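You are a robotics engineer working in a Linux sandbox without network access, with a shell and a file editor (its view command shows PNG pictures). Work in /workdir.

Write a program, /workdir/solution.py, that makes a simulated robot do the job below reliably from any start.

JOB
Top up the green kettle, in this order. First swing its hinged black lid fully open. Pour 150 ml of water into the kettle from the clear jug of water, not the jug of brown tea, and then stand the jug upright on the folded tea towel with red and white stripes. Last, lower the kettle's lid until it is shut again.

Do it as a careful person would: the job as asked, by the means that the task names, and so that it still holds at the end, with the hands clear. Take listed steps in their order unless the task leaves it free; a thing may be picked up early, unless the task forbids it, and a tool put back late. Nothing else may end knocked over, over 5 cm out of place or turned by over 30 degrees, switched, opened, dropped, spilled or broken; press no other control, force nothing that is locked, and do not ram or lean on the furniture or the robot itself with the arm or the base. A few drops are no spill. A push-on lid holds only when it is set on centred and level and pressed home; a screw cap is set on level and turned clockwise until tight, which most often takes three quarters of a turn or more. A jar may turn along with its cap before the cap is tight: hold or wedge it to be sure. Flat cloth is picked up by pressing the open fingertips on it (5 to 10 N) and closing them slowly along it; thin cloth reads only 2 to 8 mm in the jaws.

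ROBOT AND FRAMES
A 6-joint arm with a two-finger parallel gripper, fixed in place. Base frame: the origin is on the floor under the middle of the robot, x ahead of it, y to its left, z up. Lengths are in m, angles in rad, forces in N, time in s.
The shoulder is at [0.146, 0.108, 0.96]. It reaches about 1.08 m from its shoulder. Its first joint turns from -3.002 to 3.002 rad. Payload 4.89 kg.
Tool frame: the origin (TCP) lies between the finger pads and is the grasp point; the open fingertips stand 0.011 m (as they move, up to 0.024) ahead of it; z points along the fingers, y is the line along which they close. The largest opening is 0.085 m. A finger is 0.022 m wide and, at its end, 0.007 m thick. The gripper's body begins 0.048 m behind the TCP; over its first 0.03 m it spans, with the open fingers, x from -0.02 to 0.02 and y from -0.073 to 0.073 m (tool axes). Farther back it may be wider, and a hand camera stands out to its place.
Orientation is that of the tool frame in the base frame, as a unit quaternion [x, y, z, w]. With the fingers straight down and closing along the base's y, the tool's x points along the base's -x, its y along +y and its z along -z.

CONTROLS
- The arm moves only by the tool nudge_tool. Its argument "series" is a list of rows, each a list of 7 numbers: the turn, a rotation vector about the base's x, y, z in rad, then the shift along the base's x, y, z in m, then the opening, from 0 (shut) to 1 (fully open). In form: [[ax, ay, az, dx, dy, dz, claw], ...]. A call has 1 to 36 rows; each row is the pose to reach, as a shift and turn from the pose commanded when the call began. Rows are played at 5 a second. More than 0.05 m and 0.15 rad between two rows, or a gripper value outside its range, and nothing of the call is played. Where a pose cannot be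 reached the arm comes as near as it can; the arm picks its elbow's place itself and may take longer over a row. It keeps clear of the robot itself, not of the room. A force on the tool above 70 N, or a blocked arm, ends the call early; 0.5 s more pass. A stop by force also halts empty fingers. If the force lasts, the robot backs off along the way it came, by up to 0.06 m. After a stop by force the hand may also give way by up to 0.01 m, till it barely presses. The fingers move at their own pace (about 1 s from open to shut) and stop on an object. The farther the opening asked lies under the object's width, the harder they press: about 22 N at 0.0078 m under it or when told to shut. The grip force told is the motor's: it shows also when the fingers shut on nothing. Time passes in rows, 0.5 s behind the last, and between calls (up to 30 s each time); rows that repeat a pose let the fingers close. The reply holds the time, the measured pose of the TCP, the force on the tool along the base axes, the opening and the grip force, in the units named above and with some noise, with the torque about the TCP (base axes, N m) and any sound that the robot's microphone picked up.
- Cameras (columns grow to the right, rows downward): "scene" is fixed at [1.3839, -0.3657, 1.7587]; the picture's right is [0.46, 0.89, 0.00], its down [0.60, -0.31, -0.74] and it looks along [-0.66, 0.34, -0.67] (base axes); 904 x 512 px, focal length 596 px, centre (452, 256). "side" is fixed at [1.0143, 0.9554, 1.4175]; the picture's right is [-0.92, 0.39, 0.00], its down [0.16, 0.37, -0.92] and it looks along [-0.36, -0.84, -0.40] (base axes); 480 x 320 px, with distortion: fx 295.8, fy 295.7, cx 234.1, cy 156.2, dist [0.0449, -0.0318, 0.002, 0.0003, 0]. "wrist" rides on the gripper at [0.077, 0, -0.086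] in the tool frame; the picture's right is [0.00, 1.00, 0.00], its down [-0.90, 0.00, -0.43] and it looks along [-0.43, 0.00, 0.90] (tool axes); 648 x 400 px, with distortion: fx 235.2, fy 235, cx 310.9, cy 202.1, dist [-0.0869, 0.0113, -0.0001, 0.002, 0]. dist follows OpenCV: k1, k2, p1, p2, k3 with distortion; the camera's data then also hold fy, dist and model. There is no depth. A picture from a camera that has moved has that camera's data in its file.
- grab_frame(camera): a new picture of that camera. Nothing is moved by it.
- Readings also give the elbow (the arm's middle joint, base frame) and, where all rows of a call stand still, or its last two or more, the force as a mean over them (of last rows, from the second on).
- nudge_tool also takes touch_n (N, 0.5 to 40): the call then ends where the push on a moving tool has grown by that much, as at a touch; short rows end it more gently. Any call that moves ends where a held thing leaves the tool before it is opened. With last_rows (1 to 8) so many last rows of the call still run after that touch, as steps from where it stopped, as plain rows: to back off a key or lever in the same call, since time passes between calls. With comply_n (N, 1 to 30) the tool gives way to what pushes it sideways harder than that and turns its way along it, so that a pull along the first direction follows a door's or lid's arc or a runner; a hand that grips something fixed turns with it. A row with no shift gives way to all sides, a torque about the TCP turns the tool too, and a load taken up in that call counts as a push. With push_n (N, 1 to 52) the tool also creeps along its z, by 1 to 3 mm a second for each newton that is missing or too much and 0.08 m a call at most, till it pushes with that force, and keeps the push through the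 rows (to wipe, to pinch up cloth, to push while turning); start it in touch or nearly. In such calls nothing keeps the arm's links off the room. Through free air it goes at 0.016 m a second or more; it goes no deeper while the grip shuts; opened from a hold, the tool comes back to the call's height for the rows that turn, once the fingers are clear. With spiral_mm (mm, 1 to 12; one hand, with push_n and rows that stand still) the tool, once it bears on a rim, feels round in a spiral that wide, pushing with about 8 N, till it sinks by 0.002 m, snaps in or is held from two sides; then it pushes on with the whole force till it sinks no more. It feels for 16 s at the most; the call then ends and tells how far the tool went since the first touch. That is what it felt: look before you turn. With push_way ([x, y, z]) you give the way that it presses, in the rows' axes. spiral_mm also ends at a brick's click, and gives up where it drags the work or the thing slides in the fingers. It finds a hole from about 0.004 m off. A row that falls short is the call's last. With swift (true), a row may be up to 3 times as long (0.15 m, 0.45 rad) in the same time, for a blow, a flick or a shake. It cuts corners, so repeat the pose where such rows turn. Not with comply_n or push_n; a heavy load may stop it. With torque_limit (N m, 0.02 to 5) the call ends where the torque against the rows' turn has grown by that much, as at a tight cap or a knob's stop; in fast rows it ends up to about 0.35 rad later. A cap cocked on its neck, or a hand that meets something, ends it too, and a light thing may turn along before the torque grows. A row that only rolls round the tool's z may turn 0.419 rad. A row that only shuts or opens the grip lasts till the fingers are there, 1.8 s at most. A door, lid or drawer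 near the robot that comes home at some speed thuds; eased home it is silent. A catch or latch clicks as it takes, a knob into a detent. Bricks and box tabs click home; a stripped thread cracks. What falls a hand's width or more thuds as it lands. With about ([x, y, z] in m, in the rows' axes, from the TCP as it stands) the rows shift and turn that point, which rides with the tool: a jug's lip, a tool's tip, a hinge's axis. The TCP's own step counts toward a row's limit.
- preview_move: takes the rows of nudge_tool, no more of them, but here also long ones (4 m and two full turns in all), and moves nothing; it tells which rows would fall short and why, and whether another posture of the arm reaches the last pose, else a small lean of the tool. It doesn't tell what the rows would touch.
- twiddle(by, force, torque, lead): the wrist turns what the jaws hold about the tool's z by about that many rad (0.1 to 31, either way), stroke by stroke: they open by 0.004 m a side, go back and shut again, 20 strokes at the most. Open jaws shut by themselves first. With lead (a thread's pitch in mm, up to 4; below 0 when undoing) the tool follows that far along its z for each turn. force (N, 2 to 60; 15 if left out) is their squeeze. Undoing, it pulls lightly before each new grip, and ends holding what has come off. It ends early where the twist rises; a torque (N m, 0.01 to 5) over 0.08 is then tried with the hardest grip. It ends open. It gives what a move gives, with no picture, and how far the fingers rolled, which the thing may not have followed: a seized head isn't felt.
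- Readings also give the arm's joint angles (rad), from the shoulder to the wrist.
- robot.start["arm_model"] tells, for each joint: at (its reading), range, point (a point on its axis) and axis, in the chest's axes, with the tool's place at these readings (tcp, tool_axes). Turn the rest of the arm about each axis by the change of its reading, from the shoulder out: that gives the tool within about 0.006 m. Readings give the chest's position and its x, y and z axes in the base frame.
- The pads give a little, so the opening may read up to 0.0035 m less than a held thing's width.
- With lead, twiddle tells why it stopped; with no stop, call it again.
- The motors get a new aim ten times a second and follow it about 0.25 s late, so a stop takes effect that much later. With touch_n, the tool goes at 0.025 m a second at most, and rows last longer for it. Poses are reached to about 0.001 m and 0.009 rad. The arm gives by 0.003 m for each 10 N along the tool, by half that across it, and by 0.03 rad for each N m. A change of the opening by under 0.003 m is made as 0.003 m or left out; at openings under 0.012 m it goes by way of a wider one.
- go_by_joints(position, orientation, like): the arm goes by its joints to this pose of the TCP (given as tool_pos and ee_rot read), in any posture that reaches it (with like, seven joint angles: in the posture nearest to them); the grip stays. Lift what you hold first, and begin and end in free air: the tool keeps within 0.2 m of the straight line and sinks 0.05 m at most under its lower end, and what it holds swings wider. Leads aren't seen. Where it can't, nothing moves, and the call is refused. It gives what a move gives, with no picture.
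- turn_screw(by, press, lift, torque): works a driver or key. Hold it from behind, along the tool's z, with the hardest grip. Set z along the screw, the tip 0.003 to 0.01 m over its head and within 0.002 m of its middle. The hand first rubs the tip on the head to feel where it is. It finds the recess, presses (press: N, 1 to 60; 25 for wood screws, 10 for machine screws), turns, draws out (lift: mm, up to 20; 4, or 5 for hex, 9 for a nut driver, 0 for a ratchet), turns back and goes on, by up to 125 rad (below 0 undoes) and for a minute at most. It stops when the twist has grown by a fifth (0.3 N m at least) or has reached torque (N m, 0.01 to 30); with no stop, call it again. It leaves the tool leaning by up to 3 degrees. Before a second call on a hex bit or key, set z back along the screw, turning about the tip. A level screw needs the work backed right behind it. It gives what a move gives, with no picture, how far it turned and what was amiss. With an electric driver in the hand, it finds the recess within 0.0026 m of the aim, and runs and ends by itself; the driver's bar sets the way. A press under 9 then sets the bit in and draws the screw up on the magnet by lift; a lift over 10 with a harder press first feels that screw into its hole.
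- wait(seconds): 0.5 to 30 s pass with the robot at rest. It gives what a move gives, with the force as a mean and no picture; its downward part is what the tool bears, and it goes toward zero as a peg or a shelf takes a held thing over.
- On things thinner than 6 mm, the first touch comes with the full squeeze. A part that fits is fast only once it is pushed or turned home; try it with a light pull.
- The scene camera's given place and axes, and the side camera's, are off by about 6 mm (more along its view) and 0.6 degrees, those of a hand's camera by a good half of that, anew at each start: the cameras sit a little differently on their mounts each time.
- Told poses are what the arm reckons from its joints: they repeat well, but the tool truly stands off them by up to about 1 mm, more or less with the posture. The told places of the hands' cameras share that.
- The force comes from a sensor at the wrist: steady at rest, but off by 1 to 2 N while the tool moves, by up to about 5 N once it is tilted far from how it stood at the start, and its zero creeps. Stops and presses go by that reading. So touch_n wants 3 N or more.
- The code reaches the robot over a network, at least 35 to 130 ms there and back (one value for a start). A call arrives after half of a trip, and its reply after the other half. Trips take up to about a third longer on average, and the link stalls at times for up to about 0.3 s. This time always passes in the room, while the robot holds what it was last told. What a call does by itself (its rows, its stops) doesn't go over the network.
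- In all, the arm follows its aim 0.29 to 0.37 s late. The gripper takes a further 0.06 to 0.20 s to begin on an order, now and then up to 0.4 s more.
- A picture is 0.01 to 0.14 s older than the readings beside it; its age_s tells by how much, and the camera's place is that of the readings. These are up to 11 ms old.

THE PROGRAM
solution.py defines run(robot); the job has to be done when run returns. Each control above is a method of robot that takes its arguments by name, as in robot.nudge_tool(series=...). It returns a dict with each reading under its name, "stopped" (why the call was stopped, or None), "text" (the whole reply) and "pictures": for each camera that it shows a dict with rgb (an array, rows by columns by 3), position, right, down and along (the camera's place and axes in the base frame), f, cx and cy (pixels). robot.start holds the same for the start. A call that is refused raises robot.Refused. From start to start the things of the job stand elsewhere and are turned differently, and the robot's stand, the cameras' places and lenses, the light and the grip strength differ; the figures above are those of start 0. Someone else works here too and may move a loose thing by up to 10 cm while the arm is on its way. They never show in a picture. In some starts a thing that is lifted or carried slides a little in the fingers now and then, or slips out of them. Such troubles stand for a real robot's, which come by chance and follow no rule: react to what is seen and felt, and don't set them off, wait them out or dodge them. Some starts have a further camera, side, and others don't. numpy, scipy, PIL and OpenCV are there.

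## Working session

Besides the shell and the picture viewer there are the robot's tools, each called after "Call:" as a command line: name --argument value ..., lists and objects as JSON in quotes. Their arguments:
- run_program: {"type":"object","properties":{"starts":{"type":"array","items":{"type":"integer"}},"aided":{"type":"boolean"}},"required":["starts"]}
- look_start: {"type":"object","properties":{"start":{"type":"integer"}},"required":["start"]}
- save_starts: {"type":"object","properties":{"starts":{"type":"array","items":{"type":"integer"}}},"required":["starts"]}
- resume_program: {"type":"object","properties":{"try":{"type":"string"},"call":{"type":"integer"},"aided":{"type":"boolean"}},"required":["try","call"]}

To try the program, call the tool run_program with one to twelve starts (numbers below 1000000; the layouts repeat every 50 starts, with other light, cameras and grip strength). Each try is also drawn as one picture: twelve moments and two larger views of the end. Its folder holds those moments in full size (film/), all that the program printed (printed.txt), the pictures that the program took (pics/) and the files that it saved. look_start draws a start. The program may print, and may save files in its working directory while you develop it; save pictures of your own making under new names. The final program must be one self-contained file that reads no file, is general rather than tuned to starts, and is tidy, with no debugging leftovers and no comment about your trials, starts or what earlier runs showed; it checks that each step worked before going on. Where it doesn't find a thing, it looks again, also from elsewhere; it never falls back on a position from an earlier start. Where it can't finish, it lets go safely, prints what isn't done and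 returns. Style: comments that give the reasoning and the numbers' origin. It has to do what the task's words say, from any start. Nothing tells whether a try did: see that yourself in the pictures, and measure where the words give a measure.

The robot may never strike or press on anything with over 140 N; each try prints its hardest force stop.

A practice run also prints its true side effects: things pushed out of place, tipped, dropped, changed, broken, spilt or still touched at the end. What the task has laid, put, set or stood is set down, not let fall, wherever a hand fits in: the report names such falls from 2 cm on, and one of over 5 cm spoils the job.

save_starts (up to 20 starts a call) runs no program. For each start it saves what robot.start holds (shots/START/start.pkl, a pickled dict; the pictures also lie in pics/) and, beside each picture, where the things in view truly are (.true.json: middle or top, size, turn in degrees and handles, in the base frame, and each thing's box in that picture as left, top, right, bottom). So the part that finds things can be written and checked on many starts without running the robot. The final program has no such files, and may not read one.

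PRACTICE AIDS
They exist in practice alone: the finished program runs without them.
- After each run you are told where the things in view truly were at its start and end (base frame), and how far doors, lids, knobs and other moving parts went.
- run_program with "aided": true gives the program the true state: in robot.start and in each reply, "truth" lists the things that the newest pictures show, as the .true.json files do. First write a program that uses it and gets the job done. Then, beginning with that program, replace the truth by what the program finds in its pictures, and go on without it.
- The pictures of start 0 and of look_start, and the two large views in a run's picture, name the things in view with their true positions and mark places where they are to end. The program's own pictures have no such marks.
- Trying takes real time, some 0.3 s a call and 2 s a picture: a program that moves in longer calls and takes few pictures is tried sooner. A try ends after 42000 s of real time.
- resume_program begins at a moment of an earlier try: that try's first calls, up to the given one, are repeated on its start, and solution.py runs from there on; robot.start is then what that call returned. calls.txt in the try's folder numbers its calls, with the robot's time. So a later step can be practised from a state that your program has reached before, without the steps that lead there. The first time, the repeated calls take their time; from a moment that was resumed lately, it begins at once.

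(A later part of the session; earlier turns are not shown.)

```bash
cd /workdir && cat src/p3_vision.py src/p4_find.py
```

```text
# ---------------------------------------------------------------------------------------------
# Pictures, and fitting a thing's outline to them
# ---------------------------------------------------------------------------------------------

# Weights for View.hue. Grey has the same GREEN under the room's warm and cool lights.
GREEN, RED, WARM = (-1.6, 2.6, -1), (1, -1, 0), (1, 0, -1)


class View:
    """One picture. `mount` is the correction to the camera's told pose, in its own frame."""

    def __init__(self, picture, opening=None, mount=np.zeros(6)):
        self.picture, self.mount, self.on_wrist = picture, mount, opening is not None
        axes = np.column_stack([picture[k] for k in ('right', 'down', 'along')])
        self.told = make_pose(Rotation.from_matrix(axes).as_matrix(), picture['position'])
        rgb = np.asarray(picture['rgb'], np.float32)
        # Exposure differs between cameras, so the brightest twentieth is scaled to one.
        self.rgb = cv2.GaussianBlur(rgb, (0, 0), 0.7) / max(np.percentile(rgb.mean(2), 95), 1)
        self.rgb = self.rgb.astype(np.float32)
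        self.free = np.zeros(rgb.shape[:2], np.float32)
        self.free[4:-4, 4:-4] = 1
        if self.on_wrist:
            self.mask_fingers(opening)

    def hue(self, weights, blur=1.2):
        """A weighted sum of log red, green and blue, less that of the picture's bright parts."""
        value = np.log(cv2.GaussianBlur(self.rgb, (0, 0), blur) + 0.02) @ np.float32(weights)
        return value - np.median(value[self.rgb.mean(2) > 0.4])

    def mask_fingers(self, opening):
        """Blank out the hand. The corners are read off pictures of the shut and the open hand,
        as columns from the middle and rows."""
        shut = [(-3, 212), (22, 212), (26, 224), (40, 224), (52, 272), (110, 260), (310, 392),
                (310, 400), (0, 400), (0, 335), (-3, 335), (-3, 300)]
        wide = [(78, 226), (104, 226), (116, 248), (126, 256), (156, 280), (212, 286), (292, 392),
                (292, 400), (0, 400), (0, 335), (92, 340), (72, 262)]
        corners = np.array(shut) + (np.array(wide) - shut) * np.clip(opening / 0.085, 0, 1)
        for side in (1, -1):
            outline = corners * [side, 1] + [self.picture['cx'], self.picture['cy'] - 202]
            cv2.fillPoly(self.free, [np.round(outline).astype(np.int32)], 0)

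    def mask(self, points):
        """Blank out the convex hull of these points."""
        pixels = np.clip(self.project(points), -2000, 2000).astype(np.int32)
        cv2.fillConvexPoly(self.free, cv2.convexHull(pixels), 0)

    def camera(self, change=0):
        mount = self.mount + change
        return self.told @ moved(np.eye(4), mount[:3], mount[3:])

    def project(self, points, change=0):
        picture, points = self.picture, local(self.camera(change), points)
        # Beyond these bounds a point is far outside the picture, where the lens model folds back.
        depth = np.maximum(points[..., 2], np.maximum(length(points[..., :2]) / 2.2, 1e-6))
        x, y = points[..., 0] / depth, points[..., 1] / depth
        k1, k2, p1, p2, k3 = picture.get('dist', np.zeros(5))
        r2 = np.minimum(x * x + y * y, 2.2 * (picture['cx'] / picture['f']) ** 2)
        radial = 1 + r2 * (k1 + r2 * (k2 + r2 * k3))
        u = x * radial + 2 * p1 * x * y + p2 * (r2 + 2 * x * x)
        v = y * radial + 2 * p2 * x * y + p1 * (r2 + 2 * y * y)
        return np.stack([picture['cx'] - 0.5 + picture['f'] * u,
                         picture['cy'] - 0.5 + picture.get('fy', picture['f']) * v], -1)


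def sample(image, pixels):
    """Interpolated values of an image at an array of pixels; zero outside of it."""
    flat = pixels.reshape(-1, 2).astype(np.float32)
    padded = np.resize(flat, (len(flat) // 1024 + 1, 1024, 2))      # remap limits a map's sides
    values = cv2.remap(image, padded, None, cv2.INTER_LINEAR).reshape((-1,) + image.shape[2:])
    return values[:len(flat)].reshape(pixels.shape[:-1] + image.shape[2:])


def outline_pixels(thing, view, change=0):
    edges = thing.edges(local(thing.pose, place(view.camera())))
    return view.project(apply(thing.pose, np.concatenate([e.points for e in edges])), change)


class Match:
    """The picture's edges that lie within `reach` pixels across a thing's expected outline."""

    FAINT = 0.018       # a step of this share of white is about twice the grain

    def __init__(self, thing, view, reach, parts=None):
        eye = local(thing.pose, place(view.camera()))
        edges = thing.edges(eye)
        points = np.concatenate([e.points for e in edges])
        sizes = [len(e.points) for e in edges]
        names = np.repeat([e.name for e in edges], sizes)
        ahead = np.concatenate([e.points + 0.1 * np.gradient(e.points, axis=0) for e in edges])
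        inner = np.concatenate([e.points + 0.05 * (e.inside - e.points) for e in edges])
        pixels, ahead, inner = view.project(apply(thing.pose, np.stack([points, ahead, inner])))
        used = sample(view.free, pixels) > 0.99
        if parts:
            used &= np.isin(names, parts)
        used[used] = ~thing.hides(points[used], eye)
        self.used, self.names, self.points, self.pixels = used, names[used], points[used], pixels[used]
        tangents = unit(ahead - pixels)[used]
        normals = tangents[:, ::-1] * [1, -1]
        outward = np.where((normals * (pixels - inner)[used]).sum(1) < 0, -1, 1)
        self.normals = normals * outward[:, None]
        looks = np.repeat([e.look for e in edges], sizes)[used]
        self.offsets, self.strengths = self.find_edges(view, tangents, looks, reach)

    def find_edges(self, view, tangents, looks, reach):
        across = np.arange(-reach - 3, reach + 3.1, 0.5)
        lines = self.pixels[:, None] + across[:, None] * self.normals[:, None]
        beside = np.array([-2, -0.7, 0.7, 2])[:, None, None, None] * tangents[:, None]
        colour = sample(view.rgb, lines + beside).mean(0)       # the mean tames the grain
        step = colour[:, 3:-7] - colour[:, 7:-3]
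        middle = colour[:, 5:-5]
        line = np.minimum(middle - colour[:, :-10], middle - colour[:, 10:])[..., 1]
        response = np.choose(looks[:, None], [length(step) / 3 ** 0.5, step.mean(-1), line / 2])
        before, here, after = response[:, :-2], response[:, 1:-1], response[:, 2:]
        peak = (here > before) & (here >= after) & (here > 0)
        peak &= sample(view.free, lines[:, 6:-6]) > 0.99
        between = 0.25 * (after - before) / np.maximum(2 * here - before - after, 1e-9)
        return (across[6:-6] + np.where(peak, between, 0),
                peak * here ** 2 / (here ** 2 + self.FAINT ** 2))

    def votes(self, spread, expected=0.0):
        away = self.offsets - np.asarray(expected)[..., None]
        return self.strengths * np.exp(-0.5 * (away / spread) ** 2)

    def hits(self, spread=1.2):
        """For each outline point, from 0 to 1, how well the picture bears it out."""
        return self.votes(spread).max(1)


def support(thing, views, parts=None, spread=1.2):
    """The mean of the hits, and the number of outline points in sight."""
    hits = np.concatenate([Match(thing, v, 2.5 * spread, parts).hits(spread) for v in views])
    return hits.sum() / max(len(hits), 1), len(hits)


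def nudged(thing, change):
    return replace(thing, pose=moved(thing.pose, change[:3], change[3:6]),
                   state=thing.state + change[6])


def fit(thing, views, play, reaches=(8, 4, 3), parts=None, mount_play=(0,) * 6):
    """Move a thing until its outline lies on the pictures' edges.

    `play` is the expected error of its shift (3), turn (3) and state, and `mount_play` that of
    the wrist camera's mount, which is then corrected in the views. Zero holds a value fixed.
    """
    play = np.r_[play, mount_play]
    free = np.flatnonzero(play)
    total = np.zeros(13)
    for reach in reaches:
        matches = [Match(thing, view, reach, parts) for view in views]
        slopes = []
        for view, match in zip(views, matches):
            moves = [outline_pixels(nudged(thing, probe), view, probe[7:])[match.used]
                     for probe in 1e-5 * np.eye(13)[free]]
            slopes.append(((moves - match.pixels) * match.normals).sum(-1).T / 1e-5)
        change = np.zeros(13)
        # Each point is drawn to the edges near it, while "near" narrows to a pixel.
        for spread in np.geomspace(reach / 1.7, max(reach / 6, 0.7), 8):
            stiffness = np.diag(play[free] ** -2.0)
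            pull = -stiffness @ total[free]
            for match, slope in zip(matches, slopes):
                votes = match.votes(spread, slope @ change[free])
                votes /= (votes.sum(1, keepdims=True) + 0.3) * (2 * spread) ** 2
                stiffness = stiffness + slope.T @ (slope * votes.sum(1, keepdims=True))
                pull = pull + slope.T @ (votes * match.offsets).sum(1)
            change[free] = np.linalg.solve(stiffness, pull)
        thing, total = nudged(thing, change), total + change
        for view in views:
            view.mount = view.mount + change[7:]
    return thing


def fit_in_hand(jug, view, pinch):
    """The jug as it hangs from this point of its wall, where it may have slid down or swivelled,
    and how well the picture bears that out. The clear jug has too many edges for `fit` to find
    the right ones from afar, so many slips are tried at random, and again around the best."""
    parts = ('rim', 'flank', 'foot')
    pivot = moved(jug.pose, pinch - place(jug.pose)) @ turn(Z, azimuth(local(jug.pose, pinch)))
    match, random = Match(jug, view, 1, parts), np.random.default_rng(0)
    scatter = np.array([0.001, 0.003, 0.008, 0.1, 0.07, 0.08])
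    slips = np.array([[0, 0, -0.008, 0, 0, 0]])
    for scale, width in [(1, 5), (0.45, 4), (0.25, 3), (0.12, 2)]:
        slips = np.resize(slips, (2500, 6)) + scale * scatter * random.normal(size=(2500, 6))
        poses = pivot @ turn(slips[:, 3:]) @ shift(slips[:, :3]) @ np.linalg.inv(pivot) @ jug.pose
        pixels = view.project(apply(poses, match.points))
        step = length(sample(view.rgb, pixels + width * match.normals)
                      - sample(view.rgb, pixels - width * match.normals))
        score = np.where(sample(view.free, pixels) > 0.99, step / (step + 0.06), 0.4).mean(1)
        best = np.argsort(-score)[:100]
        slips = slips[best]
    fits = [fit(replace(jug, pose=pose), [view], [0.003] * 3 + [0.03] * 3 + [0], (7, 4, 3),
                parts + ('inner rim',)) for pose in [jug.pose, *poses[best[:50:10]]]]
    shares = [support(fitted, [view], parts)[0] for fitted in fits]
    chosen = 0 if shares[0] > max(shares) - 0.04 else np.argmax(shares)
    # The round outline says nothing about a turn about its axis, so the handle stays where it was.
    pose = fits[chosen].pose
    twist = turn_between(jug.pose, pose) @ pose[:3, 2]
    return replace(jug, pose=pose @ turn(Z, -twist)), shares[chosen]


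def water_level(jug, view, expected=None):
    """The water's height on the jug's axis, from the line on the far wall, or None if none shows.
    Water may look brighter or darker than the dry wall, but is always 0.04 to 0.12 greener."""
    levels = np.array([level for level in np.arange(0.008, 0.12, 0.0004)
                       if expected is None or abs(volume(level) - expected) < 50])
    lines, eye = jug.water_lines(levels), local(jug.pose, place(view.camera()))
    in_mouth = lines + (eye - lines) * ((Jug.HEIGHT - lines) / (eye - lines))[..., 2:]
    pixels = view.project(apply(jug.pose, lines))
    tangents = unit(np.roll(pixels, 1, axis=1) - np.roll(pixels, -1, axis=1))
    probes = (pixels + np.array([-3, -2, -1, 1, 2, 3])[:, None, None, None, None]
              * tangents[..., ::-1] * [1, -1] + np.array([-1, 1])[:, None, None, None] * tangents)
    seen = ((length(in_mouth[..., :2]) < Jug.RIM_RADIUS - 0.007)
            & (sample(view.free, probes).min((0, 1)) > 0.99))
    green = sample(view.hue(GREEN, 0.3), probes).mean(1)
    wet, dry = green[:3].mean(0), green[3:].mean(0)
    seen &= dry < 0.1       # the kettle, seen through the wall, has 0.15
    score = (np.clip(wet - dry, -0.1, 0.1) * seen).sum(1) / (seen.sum(1) + 8)
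    if score.max() < 0.015:
        return None
    weights = np.maximum(score - 0.6 * score.max(), 0) * (abs(levels - levels[score.argmax()]) < 0.008)
    return np.average(levels, weights=weights)


# ---------------------------------------------------------------------------------------------
# Finding the things anywhere on the worktop
# ---------------------------------------------------------------------------------------------

ROUND_PARTS = ('mouth', 'band', 'foot', 'flank', 'rim')
TURNING_PARTS = ('handle', 'spout', 'loop', 'lid', 'mouth')
TOWEL_SIDE, TOWEL_THICKNESS = 0.16, 0.017


def worktop(cell, height=0.0):
    """A grid over the part of the worktop that the arm can reach, and a little more."""
    x, y = np.meshgrid(np.arange(0.4, 1.15, cell), np.arange(-0.75, 0.85, cell), indexing='ij')
    return vector(x, y, COUNTER + height)


def ramp(values, zero, one):
    return np.clip((values - zero) / (one - zero), 0, 1).astype(np.float32)


def patch(radii, angles, heights):
    """Points around an upright axis, in a frame whose x points toward the camera."""
    r, a, h = (v.ravel() for v in np.meshgrid(radii, np.array(angles) * DEG, heights))
    return r[:, None] * heading(a) + h[:, None] * Z


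def kettle_colours(view):
    """Where the picture has the kettle's sage green (about 0.4; leaves and the food box have over
    1), the points that should have it, and those that should not."""
    green = view.hue(GREEN)
    return (ramp(green, 0.15, 0.28) * ramp(green, 0.9, 0.65) * ramp(view.rgb[..., 1], 0.12, 0.22),
            patch([0.066], range(-60, 61, 24), [0.02, 0.055, 0.09, 0.12]),
            np.concatenate([patch([0.08], [-85, 85], [0.03, 0.07, 0.11]),
                            patch([0.08], range(-60, 61, 30), [0]),
                            patch([0.066], range(-60, 61, 20), [0.152])]))


def jug_colours(view):
    """The same for the jug of water, which is pale grey. Tea reddens its wall by about 0.1."""
    pale = (ramp(view.rgb.mean(2), 0.25, 0.5) * ramp(abs(view.hue(GREEN)), 0.25, 0.12)
            * ramp(view.hue(WARM), 0.2, 0.05) * ramp(view.hue(RED), 0.08, 0.03))
    return (pale, np.concatenate([patch([0.037], range(-90, 91, 45), [0.012, 0.05, 0.09]),
                                  ring(0.04, Jug.HEIGHT, 8)]),
            np.concatenate([patch([0.06], [-90, 90], [0.03, 0.06, 0.09]),
                            patch([0.055], range(-75, 76, 30), [0]),
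                            patch([0.064], range(90, 271, 30), [Jug.HEIGHT])]))


def likely_spots(views, colours, count):
    spots = worktop(0.008)
    total, weight = 0, 0.5
    for view in views:
        image, *patches = colours(view)
        frames = shift(spots) @ turn(Z, azimuth(place(view.camera()) - spots))
        means, seen = [], 1 if view.on_wrist else 0.5       # the arm may hide a fixed camera's view
        for points in patches:
            pixels = view.project(apply(frames, points))
            free = sample(view.free, pixels)
            means.append((sample(image, pixels) * free).sum(-1) / (free.sum(-1) + 1e-3))
            seen = seen * free.mean(-1)
        total, weight = total + seen * (means[0] - means[1]), weight + seen
    score = total / weight
    peaks = (score == maximum_filter(score, 7)) & (score > max(0.2, 0.6 * score.max()))
    return spots[peaks][np.argsort(-score[peaks])[:count]]


def oriented(thing, views, trust=0):
    """The thing centred in the views, with the turn and the lid angle that they bear out best.
    It is centred in each view by itself, since the cameras disagree by up to 2 cm. Its present
    turn has a head start of `trust` outline points."""
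    copies = [fit(thing, [v], [0.012, 0.012, 0, 0, 0, 0, 0], (12, 7, 3), ROUND_PARTS) for v in views]

    def score(yaw, state):
        total = trust * (abs(wrap(yaw - azimuth(thing.pose[:3, 0]))) < 7 * DEG)
        for copy, view in zip(copies, views):
            guess = type(thing)(shift(place(copy.pose)) @ turn(Z, yaw), state)
            match = Match(guess, view, 3, TURNING_PARTS)
            # Chance alone gives about 0.35 on the mottled worktop. The mouth's bright rim counts
            # double, or a shut lid's outline, which runs beside it, would explain it as well.
            weights = np.where(match.names == 'mouth', 2, 1) * (1 if view.on_wrist else 0.5)
            total += (match.hits(1.5) - 0.35) @ weights
        return total

    def best_yaw(state):
        return max(np.arange(0, 360, 3) * DEG, key=lambda yaw: score(yaw, state))

    yaw, state = best_yaw(thing.state), thing.state
    if isinstance(thing, Kettle):
        state = max(np.linspace(0, Kettle.OPEN, 49), key=lambda angle: score(yaw, angle))
        if abs(state - thing.state) > 5 * DEG:
            yaw = best_yaw(state)
    weights = [(1 if v.on_wrist else 0.1) * np.prod(support(c, [v], ROUND_PARTS)) ** 2 + 1e-9
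               for c, v in zip(copies, views)]
    spot = np.average([place(c.pose) for c in copies], 0, weights)
    return type(thing)(shift(spot) @ turn(Z, yaw), state)


def find(kind, views, state=0.0):
    """The kettle or the jug of water, to about 1 cm, or None."""
    def score(spot):
        found = []
        for view in views:
            thing = fit(kind(shift(spot)), [view], [0.012, 0.012, 0, 0, 0, 0, 0], parts=ROUND_PARTS)
            share, count = support(thing, [view], ROUND_PARTS)
            found.append((share, min(count, 60) * (1 if view.on_wrist else 0.3)))
        shares, weights = np.array(found).T
        return shares @ weights / (weights.sum() + 2)

    spots = likely_spots(views, kettle_colours if kind is Kettle else jug_colours, 5)
    scores = [score(spot) for spot in spots]
    if max(scores, default=0) < 0.55:
        return None
    return oriented(kind(shift(spots[np.argmax(scores)]), state), views)


def find_towel(views):
    """The middle of the top of the towel with red stripes, or None."""
    cell = 0.004
    spots = worktop(cell, TOWEL_THICKNESS / 2)
    votes, weight = 0, 1e-3
    for view in views:
        pixels = view.project(spots)
        # Brown and orange things are as much redder than green, but have far less blue.
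        red = ramp(view.hue((1, -2, 1), 0.5), 0.25, 0.45) * ramp(view.rgb[..., 0], 0.2, 0.3)
        seen = (sample(view.free, pixels) > 0.99) * (1 if view.on_wrist else 0.15)
        # Closing over 3.6 cm fills in the white stripes.
        cloth = cv2.morphologyEx(sample(red * view.free, pixels), cv2.MORPH_CLOSE,
                                 cv2.getStructuringElement(cv2.MORPH_ELLIPSE, (9, 9)))
        votes, weight = votes + seen * (2 * cloth - 1), weight + seen
    votes = (votes / np.maximum(weight, 0.3)).astype(np.float32)
    grid = cell * vector(*np.meshgrid(np.arange(-31, 32), np.arange(-31, 32), indexing='ij'), 0)
    squares = [ramp(abs(local(turn(Z, yaw * DEG), grid)).max(-1) - TOWEL_SIDE / 2, cell, -cell)
               for yaw in range(0, 90, 4)]
    score = np.max([cv2.filter2D(votes, -1, square / square.sum()) for square in squares], 0)
    if score.max() < 0.3:
        return None
    return spots[score > score.max() - 0.01].mean(0) + TOWEL_THICKNESS / 2 * Z
```

```bash
cd /workdir && cat src/p5_arm.py src/p6_plan.py
```

```text
# ---------------------------------------------------------------------------------------------
# The arm: its kinematics, the room that it needs, and its moves
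# ---------------------------------------------------------------------------------------------

WIDE = 0.085        # the jaws' largest opening
ASTRIDE = 0.036     # the opening with which the jaws go over the jug's wall
TIP = 0.024         # how far nearly shut fingertips stand ahead of the TCP
FINGER = 0.007      # a fingertip's thickness
LINK_RADIUS = 0.045


class Kinematics:
    """Closed-form kinematics for the posture that the arm starts in: elbow up, wrist outward."""

    def __init__(self, model):
        joints = [i for i, (low, high) in enumerate(model['range']) if high > low]
        self.limits = np.array(model['range'])[joints]
        points, axes = np.array(model['point'])[joints], np.array(model['axis'])[joints]
        self.upper, self.fore = length(np.cross(np.diff(points[1:4], axis=0), axes[1]))
        self.offset = (points[4] - points[0]) @ axes[1]
        self.wrist = abs((points[5] - points[3]) @ axes[4])
        self.hand = abs((model['tcp'] - points[4]) @ axes[5])
        self.base = points[0] + model['chest']

    def forward(self, joints):
        pan, lift, elbow, bend, swivel, roll = np.moveaxis(joints, -1, 0)[..., None]
        out, side = heading(pan[..., 0]), heading(pan[..., 0] + np.pi / 2)
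        link = np.cos(lift + elbow - bend) * out - np.sin(lift + elbow - bend) * Z
        z = np.cos(swivel) * side + np.sin(swivel) * np.cross(side, link)
        x = -np.cos(roll) * link - np.sin(roll) * np.cross(z, link)
        tcp = (self.base + self.offset * side + self.wrist * link + self.hand * z
               + self.upper * (np.sin(lift) * out + np.cos(lift) * Z)
               + self.fore * (np.sin(lift + elbow) * out + np.cos(lift + elbow) * Z))
        return make_pose(np.stack([x, np.cross(z, x), z], -1), tcp)

    def inverse(self, pose):
        """Joint angles; where the pose is out of reach the elbow comes out straight."""
        x, z = pose[..., :3, 0], pose[..., :3, 2]
        centre = place(pose) - self.hand * z - self.base
        pan = azimuth(centre) - np.arcsin(np.minimum(self.offset / length(centre[..., :2]), 1))
        out, side = heading(pan), heading(pan + np.pi / 2)
        link = unit(np.cross(z, side))
        end = centre - self.wrist * link
        u, v = (end * out).sum(-1), end[..., 2]
        cosine = (u * u + v * v - self.upper ** 2 - self.fore ** 2) / (2 * self.upper * self.fore)
        elbow = np.arccos(np.clip(cosine, -1, 1))
        lift = np.arctan2(u, v) - np.arctan2(self.fore * np.sin(elbow),
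                                             self.upper + self.fore * np.cos(elbow))
        bend = lift + elbow + np.arctan2(link[..., 2], (link * out).sum(-1))
        swivel = np.arccos(np.clip((z * side).sum(-1), -1, 1))
        roll = np.arctan2(-(x * np.cross(z, link)).sum(-1), -(x * link).sum(-1))
        return np.stack([pan, lift, elbow, bend, swivel, roll], -1)

    def allows(self, joints):
        """Whether postures keep off the joints' ends, a straight elbow and a straight wrist.
        By preview_move, the hand meets the forearm from a swivel of 2.6 to 2.9 on."""
        inside = (joints > self.limits[:, 0] + 0.1) & (joints < self.limits[:, 1] - 0.1)
        elbow, swivel, roll = joints[..., 2], joints[..., 4], joints[..., 5]
        return (inside.all(-1) & (elbow > 0.25)
                & (swivel > 0.25) & (swivel < 2.9 - 0.45 * abs(np.sin(roll))))

    def follows(self, poses):
        """Whether the tool can pass through these closely spaced poses in one sweep."""
        joints = self.inverse(poses)
        return (self.allows(joints).all(-1)
                & (abs(np.diff(joints, axis=-2)) < 0.6).all((-1, -2)))

    def inward(self, pose):
        return -heading(azimuth(place(pose) - self.base))

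    def strain(self, poses):
        """A cost that grows from 0 to 1 as the elbow comes near straight on this path."""
        return np.clip(1 - self.inverse(poses)[..., 2].min(-1), 0, 1) ** 2

    def links(self, poses):
        """Centres of spheres of LINK_RADIUS that cover the forearm and the wrist's housings."""
        pan, lift, elbow, bend = np.moveaxis(self.inverse(poses), -1, 0)[:4, ..., None, None]
        out, side = heading(pan[..., 0]), heading(pan[..., 0] + np.pi / 2)
        fore, aside, down = np.array([(0.6, 0, 0), (0.75, 0, 0), (0.88, 0, 0), (1, -0.1, 0),
                                      (1, 0.45, 0), (1, 1, -0.25), (1, 1, 0.35)]).T[..., None]
        return (self.base + aside * self.offset * side
                + self.upper * (np.sin(lift) * out + np.cos(lift) * Z)
                + fore * self.fore * (np.sin(lift + elbow) * out + np.cos(lift + elbow) * Z)
                + down * self.wrist * (np.cos(lift + elbow - bend) * out
                                       - np.sin(lift + elbow - bend) * Z))

    def clearance(self, poses, spheres, things, floor=COUNTER):
        """For each pose of the tool, the least gap from the spheres that ride on it to a level
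        floor, and from them and the arm to the things."""
        points, links = apply(poses, spheres[:, :3]), self.links(poses)
        return np.min([(points[..., 2] - spheres[:, 3]).min(-1) - floor,
                       *((thing.gap(points) - spheres[:, 3]).min(-1) for thing in things),
                       *(thing.gap(links).min(-1) - LINK_RADIUS for thing in things)], axis=0)

    def keeps_clear(self, poses, spheres, things, margins, floor=COUNTER):
        """Whether all gaps keep their margins. Most paths do not, so a few poses are tried first."""
        margins = np.broadcast_to(margins, len(poses))
        return all((self.clearance(poses[::step], spheres, things, floor) >= margins[::step]).all()
                   for step in (5, 1))


def hand_spheres(opening):
    """Spheres (x, y, z, radius) in the tool frame that cover the hand, its camera and the wrist."""
    half, tip = opening / 2, np.interp(opening, [0.02, 0.05, WIDE], [TIP, 0.021, 0.011])
    spheres = [(0, 0, -0.095, 0.042), (0, 0, -0.14, 0.045), (0, 0, -0.19, 0.05),
               (0, 0, -0.25, 0.065), (0.083, 0, -0.098, 0.023), (0.055, 0, -0.105, 0.015),
               (0, 0, -0.068, 0.022)]
    for side, edge in itertools.product((1, -1), repeat=2):
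        spheres += [(0.0075 * edge, side * (half + 0.0035), tip - back, 0.0037)
                    for back in (0.0035, 0.012, 0.021, 0.03)]
        spheres += [(0.006 * edge, side * (half + 0.008), tip - 0.042, 0.009),
                    (0.007 * edge, side * (half + 0.014), tip - 0.056, 0.013),
                    (0.006 * edge, side * (0.6 * half + 0.028), -0.048, 0.015),
                    (0.004 * edge, side * (0.2 * half + 0.048), -0.068, 0.018)]
    return np.array(spheres)


def load_spheres(held):
    """The same for the hand with a jug whose pose in the tool frame is `held`. The jug may creep
    round its axis in the jaws, so room is kept on both sides of its handle."""
    wall = [ring(Jug.radius(h), h, 20) for h in np.linspace(0, Jug.HEIGHT, 11)]
    handles = apply(turn(Z, [-8 * DEG, 8 * DEG]), Jug.HANDLE[::2])
    points = np.concatenate([*wall, ring(0.025, 0, 10), *handles])
    radii = np.where(length(points[:, :2]) > Jug.RIM_RADIUS + 0.001, 0.005, 0.001)
    return np.concatenate([np.column_stack([apply(held, points), radii]), hand_spheres(0.006)])


class Arm:
    """The robot's controls, in absolute poses."""

    def __init__(self, robot):
        self.robot, self.reading = robot, robot.start
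        self.kinematics = Kinematics({**robot.start['arm_model'],
                                      'chest': robot.start['chest position']})
        self.home = self.measured()
        self.pose = self.home                       # as last commanded; rows count from it
        self.opening = min(self.reading['grip_width'], WIDE)
        self.mount = np.zeros(6)
        self.heard = ''                             # sounds, until somebody clears them
        self.camera = np.linalg.inv(self.pose) @ View(robot.start['pictures']['wrist']).told
        self.fixed_cameras = [name for name in robot.start['pictures'] if name != 'wrist']

    def measured(self):
        return make_pose(Rotation.from_quat(self.reading['ee_rot']).as_matrix(),
                         self.reading['tool_pos'])

    def joints(self):
        return self.kinematics.inverse(self.pose)

    def width(self):
        return self.reading['grip_width']

    def play(self, poses, **options):
        """Send one row for each pose. Returns whether the tool got to the last one."""
        for first in range(0, len(poses), 36):
            part = np.asarray(poses[first:first + 36])
            rows = np.column_stack([turn_between(self.pose, part), place(part) - place(self.pose),
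                                    np.full(len(part), self.opening / WIDE)])
            self.reading = self.robot.nudge_tool(series=rows.tolist(), **options)
            self.heard += self.reading.get('heard') or ''
            actual = self.measured()
            misses = (length(place(part) - place(actual))
                      + 0.15 * length(turn_between(actual, part)))
            if self.reading['stopped'] or 'out of reach' in self.reading['text'] or misses[-1] > 0.02:
                # The commanded pose now lies where the tool got to. The tool's measured turn is
                # up to 0.009 rad off the commanded one, so it is taken only if the rows turned.
                turned = length(rows[:, :3]).max() > 0.01
                self.pose = actual if turned else make_pose(self.pose[:3, :3], place(actual))
                return False
            self.pose = part[-1]
        return True

    def glide(self, path, speed=0.23, spin=0.7, **options):
        """Follow a path of poses, easing in and out. Returns whether it got to the end."""
        path = np.concatenate([[self.pose], path])
        shifts, turns = np.diff(place(path), axis=0), turn_between(path[:-1], path[1:])
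        times = np.cumsum(np.maximum(length(shifts) / speed, length(turns) / spin) + 1e-9)
        count = int(np.ceil(times[-1] / 0.2)) + 3       # rows are played at 5 a second
        pace = np.minimum(np.minimum(np.arange(count) + 1, np.arange(count)[::-1]), 3)
        at = np.interp(np.cumsum(pace) / pace.sum() * times[-1], np.r_[0, times], range(len(path)))
        index = np.minimum(at.astype(int), len(shifts) - 1)
        share = (at - index)[:, None]
        return self.play(moved(path[index], share * shifts[index], share * turns[index]), **options)

    def go(self, path, **options):
        if not self.glide(path, **options):
            raise Setback(f"a move was cut short ({self.reading['stopped'] or 'out of reach'})")

    def grip(self, opening):
        if abs(opening - self.opening) > 0.001:
            self.opening = opening
            self.play([self.pose])

    def look(self, exact=True):
        """A wrist picture. It is older than its pose, so for an exact one the arm rests first."""
        if exact:
            self.reading = self.robot.wait(seconds=0.5)
        picture = self.robot.grab_frame(camera='wrist')['pictures']['wrist']
        return View(picture, self.width(), self.mount)

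    def look_fixed(self):
        return [View(self.robot.grab_frame(camera=name)['pictures'][name])
                for name in self.fixed_cameras]


# ---------------------------------------------------------------------------------------------
# Planning
# ---------------------------------------------------------------------------------------------

# The bowls, boxes, jars and glasses around the job's things are not modelled. They are up to
# 0.115 m high, so free moves stay above this level.
CLUTTER = COUNTER + 0.115


def choices(*options):
    """All combinations of the options, as one flat array for each."""
    return [grid.ravel() for grid in np.meshgrid(*options, indexing='ij')]


def degrees(*values):
    return np.array(values) * DEG


def cheapest(paths, costs, kinematics, is_clear):
    """The index of the cheapest path that the arm can follow and that is clear, or None."""
    costs = costs + 2 * kinematics.strain(paths)
    possible = np.flatnonzero(kinematics.follows(paths))
    return next((i for i in possible[np.argsort(costs[possible])] if is_clear(i)), None)


def stops_near(kinematics, pose, count):
    """Poses where the room is likely to be free: behind the hand, above it and nearer to the
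    robot, and then this many more at random, which are also set aside and turned."""
    random, inward = np.random.default_rng(0), kinematics.inward(pose)
    plain = [(0, 0.05), (0.06, 0.04), (0.04, 0.12), (0.12, 0.1), (0.15, 0.02), (0.15, 0.22),
             (0.27, 0.1)]
    scattered = (random.uniform([-0.04, 0, -0.15, -1.5], [0.3, 0.25, 0.15, 1.5], (count, 4))
                 * np.linspace(0.2, 1, count)[:, None])
    back, up, aside, yaw = np.r_[np.pad(plain, ((0, 0), (0, 2))), scattered].T[..., None]
    return np.r_[pose @ shift(vector(0, 0, [-0.03, -0.08])),
                 moved(pose, back * inward + up * Z + aside * np.cross(Z, inward), yaw * Z)]


def route(kinematics, start, goal, spheres, things, held, scatter):
    """A path of poses from start to goal, or None. It runs straight in the joints from stop to
    stop. A jug that is held at this pose in the tool frame stays upright on the way."""
    both = np.array([start, goal])
    floor = min(CLUTTER, *(COUNTER + kinematics.clearance(both, spheres, []) - 0.025))
    needed = min(0.025, *(kinematics.clearance(both, spheres, things, floor) - 0.003))
    stops = np.concatenate([stops_near(kinematics, pose, scatter) for pose in both])
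    stops = stops[kinematics.allows(kinematics.inverse(stops))
                  & (kinematics.clearance(stops, spheres, things, floor) > needed)]
    joints = kinematics.inverse(np.r_[both, stops])

    @functools.cache
    def leg(a, b):
        count = 3 + int(abs(joints[b] - joints[a]) @ [40, 40, 30, 15, 15, 8])   # about 2 cm a step
        poses = kinematics.forward(np.linspace(joints[a], joints[b], count))
        if held is not None:
            at_wrist = make_pose(held[:3, :3], -kinematics.hand * Z)
            poses = levelled(poses @ at_wrist) @ np.linalg.inv(at_wrist)
            poses[:, 2, 3] = np.maximum(poses[:, 2, 3], both[:, 2, 3].min())
        # The arm may have come to rest closer to a joint's end than it would be sent.
        first = kinematics.allows(kinematics.inverse(poses[:25])).argmax()
        possible = kinematics.follows(poses[first:-1])
        return poses if possible and kinematics.keeps_clear(poses, spheres, things, needed, floor) else None

    # Checking a leg takes long, so only those on the shortest remaining way are checked.
    efforts = length((joints[:, None] - joints) * [1, 1, 1, 1, 1, 0.3]) + 0.1
    while (nexts := dijkstra(efforts, indices=1, return_predecessors=True)[1])[0] >= 0:
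        at, legs = 0, []
        while at != 1 and leg(at, nexts[at]) is not None:
            legs.append(leg(at, nexts[at]))
            at = nexts[at]
        if at == 1:
            return np.concatenate(legs + [[goal]])
        efforts[at, nexts[at]] = efforts[nexts[at], at] = np.inf
    return None


def viewpoints(arm, target, distances, elevations, things):
    """Reachable, clear tool poses whose camera has the target in sight above the fingers."""
    around = np.arange(0, 360, 20) * DEG
    distance, elevation, bearing, roll = choices(distances, elevations, around, around)
    cameras = (shift(target) @ turn(Z, bearing) @ turn(Y, -np.pi / 2 - elevation)
               @ shift(-distance[:, None] * Z) @ turn(Z, roll) @ turn(X, -9 * DEG))
    poses = cameras @ np.linalg.inv(arm.camera)
    poses = poses[arm.kinematics.allows(arm.kinematics.inverse(poses))]
    return poses[arm.kinematics.clearance(poses, hand_spheres(WIDE), things, CLUTTER) > 0.045]


@dataclass
class Stroke:
    """A way to swing the lid. The first and last two poses lead in and out."""
    poses: np.ndarray
    angles: np.ndarray      # the lid's, for each pose
    opening: float          # of the jaws on the way in; a stroke with shut jaws only pushes


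def best_stroke(arm, kettle, things, touching, apart, angles, costs, opening):
    """Choose among arcs of poses in the kettle's frame. `apart` is the way off the lid."""
    beside = moved(touching[:, [0, -1]], apart)
    away = beside @ shift(-0.045 * Z)
    paths = kettle.pose @ np.concatenate(
        [away[:, :1], beside[:, :1], touching, beside[:, 1:], away[:, 1:]], 1)
    angles, spheres = np.pad(angles, 2, 'edge'), hand_spheres(opening)
    if opening == 0:
        spheres[spheres[:, 3] < 0.005, 3] = 0       # the fingertips are meant to touch

    def is_clear(i):
        return (arm.kinematics.clearance(paths[i], spheres, things, CLUTTER).min() > 0.025 and all(
            arm.kinematics.clearance(pose, spheres, [replace(kettle, state=angle)]) > 0.002
            for pose, angle in zip(paths[i][::-1], angles[::-1])))

    costs = costs + 0.03 * length(arm.kinematics.inverse(paths[:, 0]) - arm.joints())
    best = cheapest(paths, costs, arm.kinematics, is_clear)
    return None if best is None else Stroke(paths[best], angles, opening)


def holding_stroke(arm, kettle, things, target):
    """Swing the lid with the bar of its loop pinched. The round bar may roll in the jaws, so the
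    hand need not turn as far as the lid does."""
    pitches = degrees(-62, -50, -35, -20, 0, 20, 35, 50, 62)
    flip, lean, first, last = choices([0, np.pi], degrees(-28, -14, 0, 14, 28), pitches, pitches)
    angles = np.linspace(kettle.state, target, 20)
    over_bar = make_pose(np.column_stack([Y, X, -Z]), np.zeros(3))
    hand = over_bar @ turn(Z, flip) @ turn(Y, lean) @ shift(-0.012 * Z)
    poses = (kettle.lid_frame(angles) @ shift(Kettle.BAR)
             @ turn(Y, np.linspace(first, last, len(angles), axis=1)) @ hand[:, None])
    costs = 0.25 * (first ** 2 + last ** 2) + 0.1 * abs(last - first) + 1.5 * lean ** 2
    costs += 2 * np.maximum(np.maximum(first + angles[0], last + angles[-1]) - 65 * DEG, 0)
    return best_stroke(arm, kettle, things, poses, np.zeros(3), angles, costs, 0.024)


def pushing_stroke(arm, kettle, things, target):
    """Swing a partly open lid with shut fingers, where its loop has swung out of reach: up by
    its underside, or down by hooking over its edge."""
    slopes = np.arange(0, 71, 10) * DEG
    bearing, roll, first, last = choices(np.arange(-60, 61, 15) * DEG, degrees(0, 90, 180, 270),
                                         slopes, slopes)
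    angles = np.linspace(kettle.state, target, 12)
    side, face, lever = ((-1, Kettle.LID_UNDER, 0.104) if target > kettle.state
                         else (1, Kettle.LID_TOP, 0.113))
    lids = kettle.lid_frame(angles)
    slope = np.linspace(first, last, len(angles), axis=1)
    poses = (shift(place(lids @ shift(-lever * X))) @ turn(Z, bearing)[:, None]
             @ turn(Y, np.pi / 2 + slope) @ turn(Z, np.pi + roll)[:, None] @ shift(-TIP * Z))
    # Back the fingers out of the lid, along its normal, until their edges only just touch it.
    edges = vector(*choices([-0.011, 0, 0.011], [-FINGER, FINGER], TIP - np.arange(0, 0.04, 0.002)))
    on_lid = apply(np.linalg.inv(lids) @ poses, edges) + Kettle.HINGE[0] * X
    depth = np.where(length(on_lid[..., :2]) < Kettle.LID_RADIUS, side * (face - on_lid[..., 2]), 0)
    normals = side * lids[:, :3, 2]
    poses = moved(poses, depth.max(-1)[..., None] * normals)
    askew = abs((poses[..., :3, 2] * normals).sum(-1))      # 1 where the fingers point at the face
    costs = (0.5 * bearing ** 2 + 0.3 * (roll != 0) + 0.3 * abs(last - first)
             + (1 - askew.min(1) if side < 0 else askew.max(1)))
    return best_stroke(arm, kettle, things, poses, 0.012 * normals[[0, -1]], angles, costs, 0.0)


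def lid_stroke(arm, kettle, things, target):
    """The next stroke toward the target: by the loop as far as that is in reach, else a push."""
    stroke = holding_stroke(arm, kettle, things, target)
    opening = target > kettle.state
    if stroke is None and opening and kettle.state > 15 * DEG:
        stroke = pushing_stroke(arm, kettle, things, target)
    now, then = (holding_stroke, pushing_stroke) if opening else (pushing_stroke, holding_stroke)
    for handover in degrees(60, 52, 44, 36, 28, 20):
        if stroke is None and (handover - kettle.state) * (1 if opening else -1) > 5 * DEG:
            spare = -3 * DEG if opening else 6 * DEG        # the first stroke may fall short
            if then(arm, replace(kettle, state=handover + spare), things, target):
                stroke = now(arm, kettle, things, handover)
    return stroke


def wall_grasp(around, mirror, lean, bite):
    """The tool's pose in the jug's frame, with the jaws astride the wall. They follow its taper
    and reach `bite` down it. A lean about the jaws' line, away from the camera, adds reach."""
    astride = make_pose(np.column_stack([mirror * Y, mirror * X, -Z]), np.zeros(3))
    return (turn(Z, around) @ shift([Jug.RIM_RADIUS - 0.002, 0, Jug.HEIGHT]) @ turn(Y, Jug.TAPER)
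            @ astride @ shift((bite - TIP) * Z) @ turn(Y, lean))


def bite_of(held):
    """How far the fingertips reach down the wall of a jug with this pose in the tool frame."""
    return Jug.HEIGHT - local(held, TIP * Z)[2]


def ways_up(kinematics, grasps, height, slants):
    """For each grasp and slant, a path 0.02 m straight up and then on to this height. A slant is
    how far that goes toward the robot and to the left, as shares of the height."""
    share = np.array([0, 0, 0.33, 0.67, 1])[:, None]
    rise = np.array([0, 0.02, 0.02, 0.02, 0.02])[:, None] + share * (height - 0.02)
    inward = kinematics.inward(grasps)
    aside = height * np.array(slants) @ np.stack([inward, np.cross(inward, Z)], 1)
    return moved(grasps[:, None, None], share * aside[:, :, None] + rise * Z)


def ways_out(kinematics, grasps, held):
    """The steepest way up that is in reach, since the open jaws have little room astride the
    wall, and its slant."""
    slants = np.array([(0, 0), (0.1, 0), (0.2, 0)])
    paths = ways_up(kinematics, grasps, bite_of(held) + 0.02, slants)
    best = np.where(kinematics.follows(paths), range(3), 2).min(1)
    return paths[np.arange(len(paths)), best], slants[best, 0]


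@dataclass
class Stand:
    """A way to lift the jug from a spot or, backward, to set it down there."""
    held: np.ndarray        # the jug's pose in the tool frame
    lift: np.ndarray        # the jug's poses, from standing to clear of the clutter
    leave: np.ndarray       # the empty hand's, from astride the wall to above the rim
    cost: float


def plan_stand(kinematics, spots, costs, held, things):
    """The best of these poses for the standing jug, or None."""
    grasps, spheres = spots @ np.linalg.inv(held), load_spheres(held)
    slants = np.array([(0, 0), (0.1, 0), (0.25, 0), (0.5, 0), (0.8, 0),
                       (0.1, 0.25), (0.4, 0.4), (0.6, 0.9)])
    lifts = np.concatenate(ways_up(kinematics, grasps, CLUTTER + 0.02 - place(spots)[0, 2], slants))
    exits, exit_slants = ways_out(kinematics, grasps, held)
    exits = np.repeat(exits, len(slants), axis=0)
    costs = np.add.outer(costs + 3 * exit_slants, 0.6 * length(slants)).ravel()

    def is_clear(i):
        return (kinematics.follows(lifts[i])
                and kinematics.keeps_clear(exits[i], hand_spheres(ASTRIDE), things, 0.008)
                and kinematics.keeps_clear(lifts[i][2:], spheres, things, 0.008))

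    best = cheapest(exits, costs, kinematics, is_clear)
    return None if best is None else Stand(held, lifts[best] @ held, exits[best], costs[best])


def plan_towel(kinematics, towel, held, things, near):
    """The jug's foot leaves 0.037 m of the towel all round, so it may stand a little off its
    middle. Its handle had best point to the worktop's free front."""
    yaw, nearer = choices(np.arange(0, 360, 10) * DEG, [0, 0.012, 0.024])
    spots = shift(towel + nearer[:, None] * kinematics.inward(shift(towel))) @ turn(Z, yaw)
    spin = abs(kinematics.inverse(spots @ np.linalg.inv(held)) - near)[:, 5]
    return plan_stand(kinematics, spots, 25 * nearer + 0.1 * (np.cos(yaw) + spin), held, things)


@dataclass
class Pour:
    """Where the jug's lip, the part of its rim opposite the jaws, is at each tilt. Places count
    from the middle of the kettle's mouth. The fields may be columns of choices."""
    held: np.ndarray
    brim: float             # the tilt at which the water reaches the lip
    bearing: float          # the way that the water runs
    beyond: float           # how far the pouring lip is past the middle
    beside: float           # and how far to the left of it
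    gap: float              # between the jug's wall and the kettle's rim
    start: np.ndarray = 0   # the upright jug's lip
    short: np.ndarray = 0   # how far the poised jug's lip is from its pouring place
    haste: float = 1        # how much faster the jug tilts than it travels on the way there

    BEYOND = 0.006          # the stream curls back under the lip before it falls
    EARLY = 3 * DEG         # the lip is in place this long before the water reaches it

    def lips(self, tilts):
        # The wall slopes down behind the lip by 90 degrees less the tilt and its 4 of taper.
        slope = np.maximum(86 * DEG - np.maximum(tilts, self.brim - self.EARLY), 0)
        height = (Kettle.MOUTH_RADIUS + self.beyond) * np.tan(slope) + self.gap / np.cos(slope)
        to_go = np.maximum(self.brim - self.EARLY - tilts, 0) / (POISE - self.EARLY)
        return (place(turn(Z, self.bearing) @ shift(vector(self.beyond, self.beside, height)))
                + to_go[:, None] * self.short)

    def poses(self, kettle, tilts, lips=None):
        tool = np.linalg.inv(self.held)
        lips = place(kettle.pose) + Kettle.HEIGHT * Z + (self.lips(tilts) if lips is None else lips)
        return (shift(lips) @ turn(Z, self.bearing) @ turn(Y, tilts)
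                @ shift([-Jug.RIM_RADIUS, 0, -Jug.HEIGHT])
                @ turn(Z, np.pi - azimuth(place(tool))) @ tool)

    def approach(self, kettle):
        """The tool's poses from upright to poised."""
        share, poised = np.linspace(0, 1, 12), np.array([self.brim - POISE])
        lips = self.start + share[:, None] * (self.lips(poised) - self.start)
        return self.poses(kettle, poised * np.minimum(self.haste * share, 1), lips)


def plan_pour(kinematics, kettle, held, water, amount, near, margin=0.007):
    """The best way to pour that begins near these joint angles, and its cost, or None.
    The hand passes over the kettle, so the water has to run roughly along the open lid."""
    brim, spheres = brim_tilt(water), load_spheres(held)
    tilts = np.linspace(brim - Pour.EARLY, peak_tilt(water, amount) + 3 * DEG, 3)
    bearing, beyond, beside, gap = (column[:, None] for column in choices(
        np.arange(0, 360, 5) * DEG, [Pour.BEYOND, Pour.BEYOND - 0.012], [0, 0.008, -0.008],
        [0.014, 0.024]))
    paths = Pour(held, brim, bearing, beyond, beside, gap).poses(kettle, tilts)
    costs = (50 * (Pour.BEYOND - beyond) + 20 * abs(beside) + 20 * gap
             + 2 * (heading(bearing) @ kettle.pose[:3, 0]) ** 2)[:, 0] + 2 * kinematics.strain(paths)
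    costs += 0.12 * abs(kinematics.inverse(paths[:, 0]) - near).sum(-1)
    possible = np.flatnonzero(kinematics.follows(paths))

    around, away, raised, haste = choices(np.arange(0, 360, 30) * DEG, [0.13, 0.2],
                                          [0, 0.03, 0.06], [1, 1.6])
    starts = away[:, None] * heading(around) + (0.075 + 1.5 * raised[:, None]) * Z
    shorts = 0.025 * heading(around) + raised[:, None] * Z
    for i in possible[np.argsort(costs[possible])]:
        if not kinematics.keeps_clear(paths[i], spheres, [kettle], margin):
            continue
        way = (held, brim, bearing[i], beyond[i], beside[i], gap[i])
        approaches = Pour(*way, starts[:, None], shorts[:, None], haste[:, None]).approach(kettle)
        efforts = away + raised + 0.5 * abs(kinematics.inverse(approaches[:, 0]) - near)[:, 0]
        margins = margin + np.linspace(0, 0.02, approaches.shape[1])
        j = cheapest(approaches, efforts, kinematics,
                     lambda j: kinematics.keeps_clear(approaches[j][::-1], spheres, [kettle], margins))
        if j is not None:
            return Pour(*way, starts[j], shorts[j], haste[j]), costs[i] + efforts[j]
    return None


def plan_grasp(kinematics, jug, kettle, towel, amount):
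    """The grasp that serves best for lifting, pouring this amount and setting down, or None."""
    # A deep bite holds best, but the inner finger is to stay out of the water.
    bite, plans = np.clip(Jug.HEIGHT - jug.state - 0.004, 0.038, 0.052), []
    for around, mirror, lean in zip(*choices(degrees(40, 70, 100, 125, -40, -70, -100, -125),
                                             [1, -1], degrees(0, 16, 30))):
        grasp = wall_grasp(around, mirror, lean, bite)
        held, near = np.linalg.inv(grasp), kinematics.inverse(jug.pose @ grasp)
        pick = plan_stand(kinematics, jug.pose[None], np.zeros(1), held, [kettle])
        put = pick and plan_towel(kinematics, towel, held, [kettle], near)
        # The jug will not sit in the jaws quite as planned, so some more room is asked for here.
        pour = put and (plan_pour(kinematics, kettle, held, volume(jug.state), amount, near, 0.01)
                        if amount else (None, 0))
        if pour:
            pick.cost += (kinematics.strain(pick.leave) + put.cost + pour[1]
                          + 0.2 * (abs(around) - 75 * DEG) ** 2 + 4 * lean)
            plans.append(pick)
    return min(plans, key=lambda plan: plan.cost, default=None)
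```

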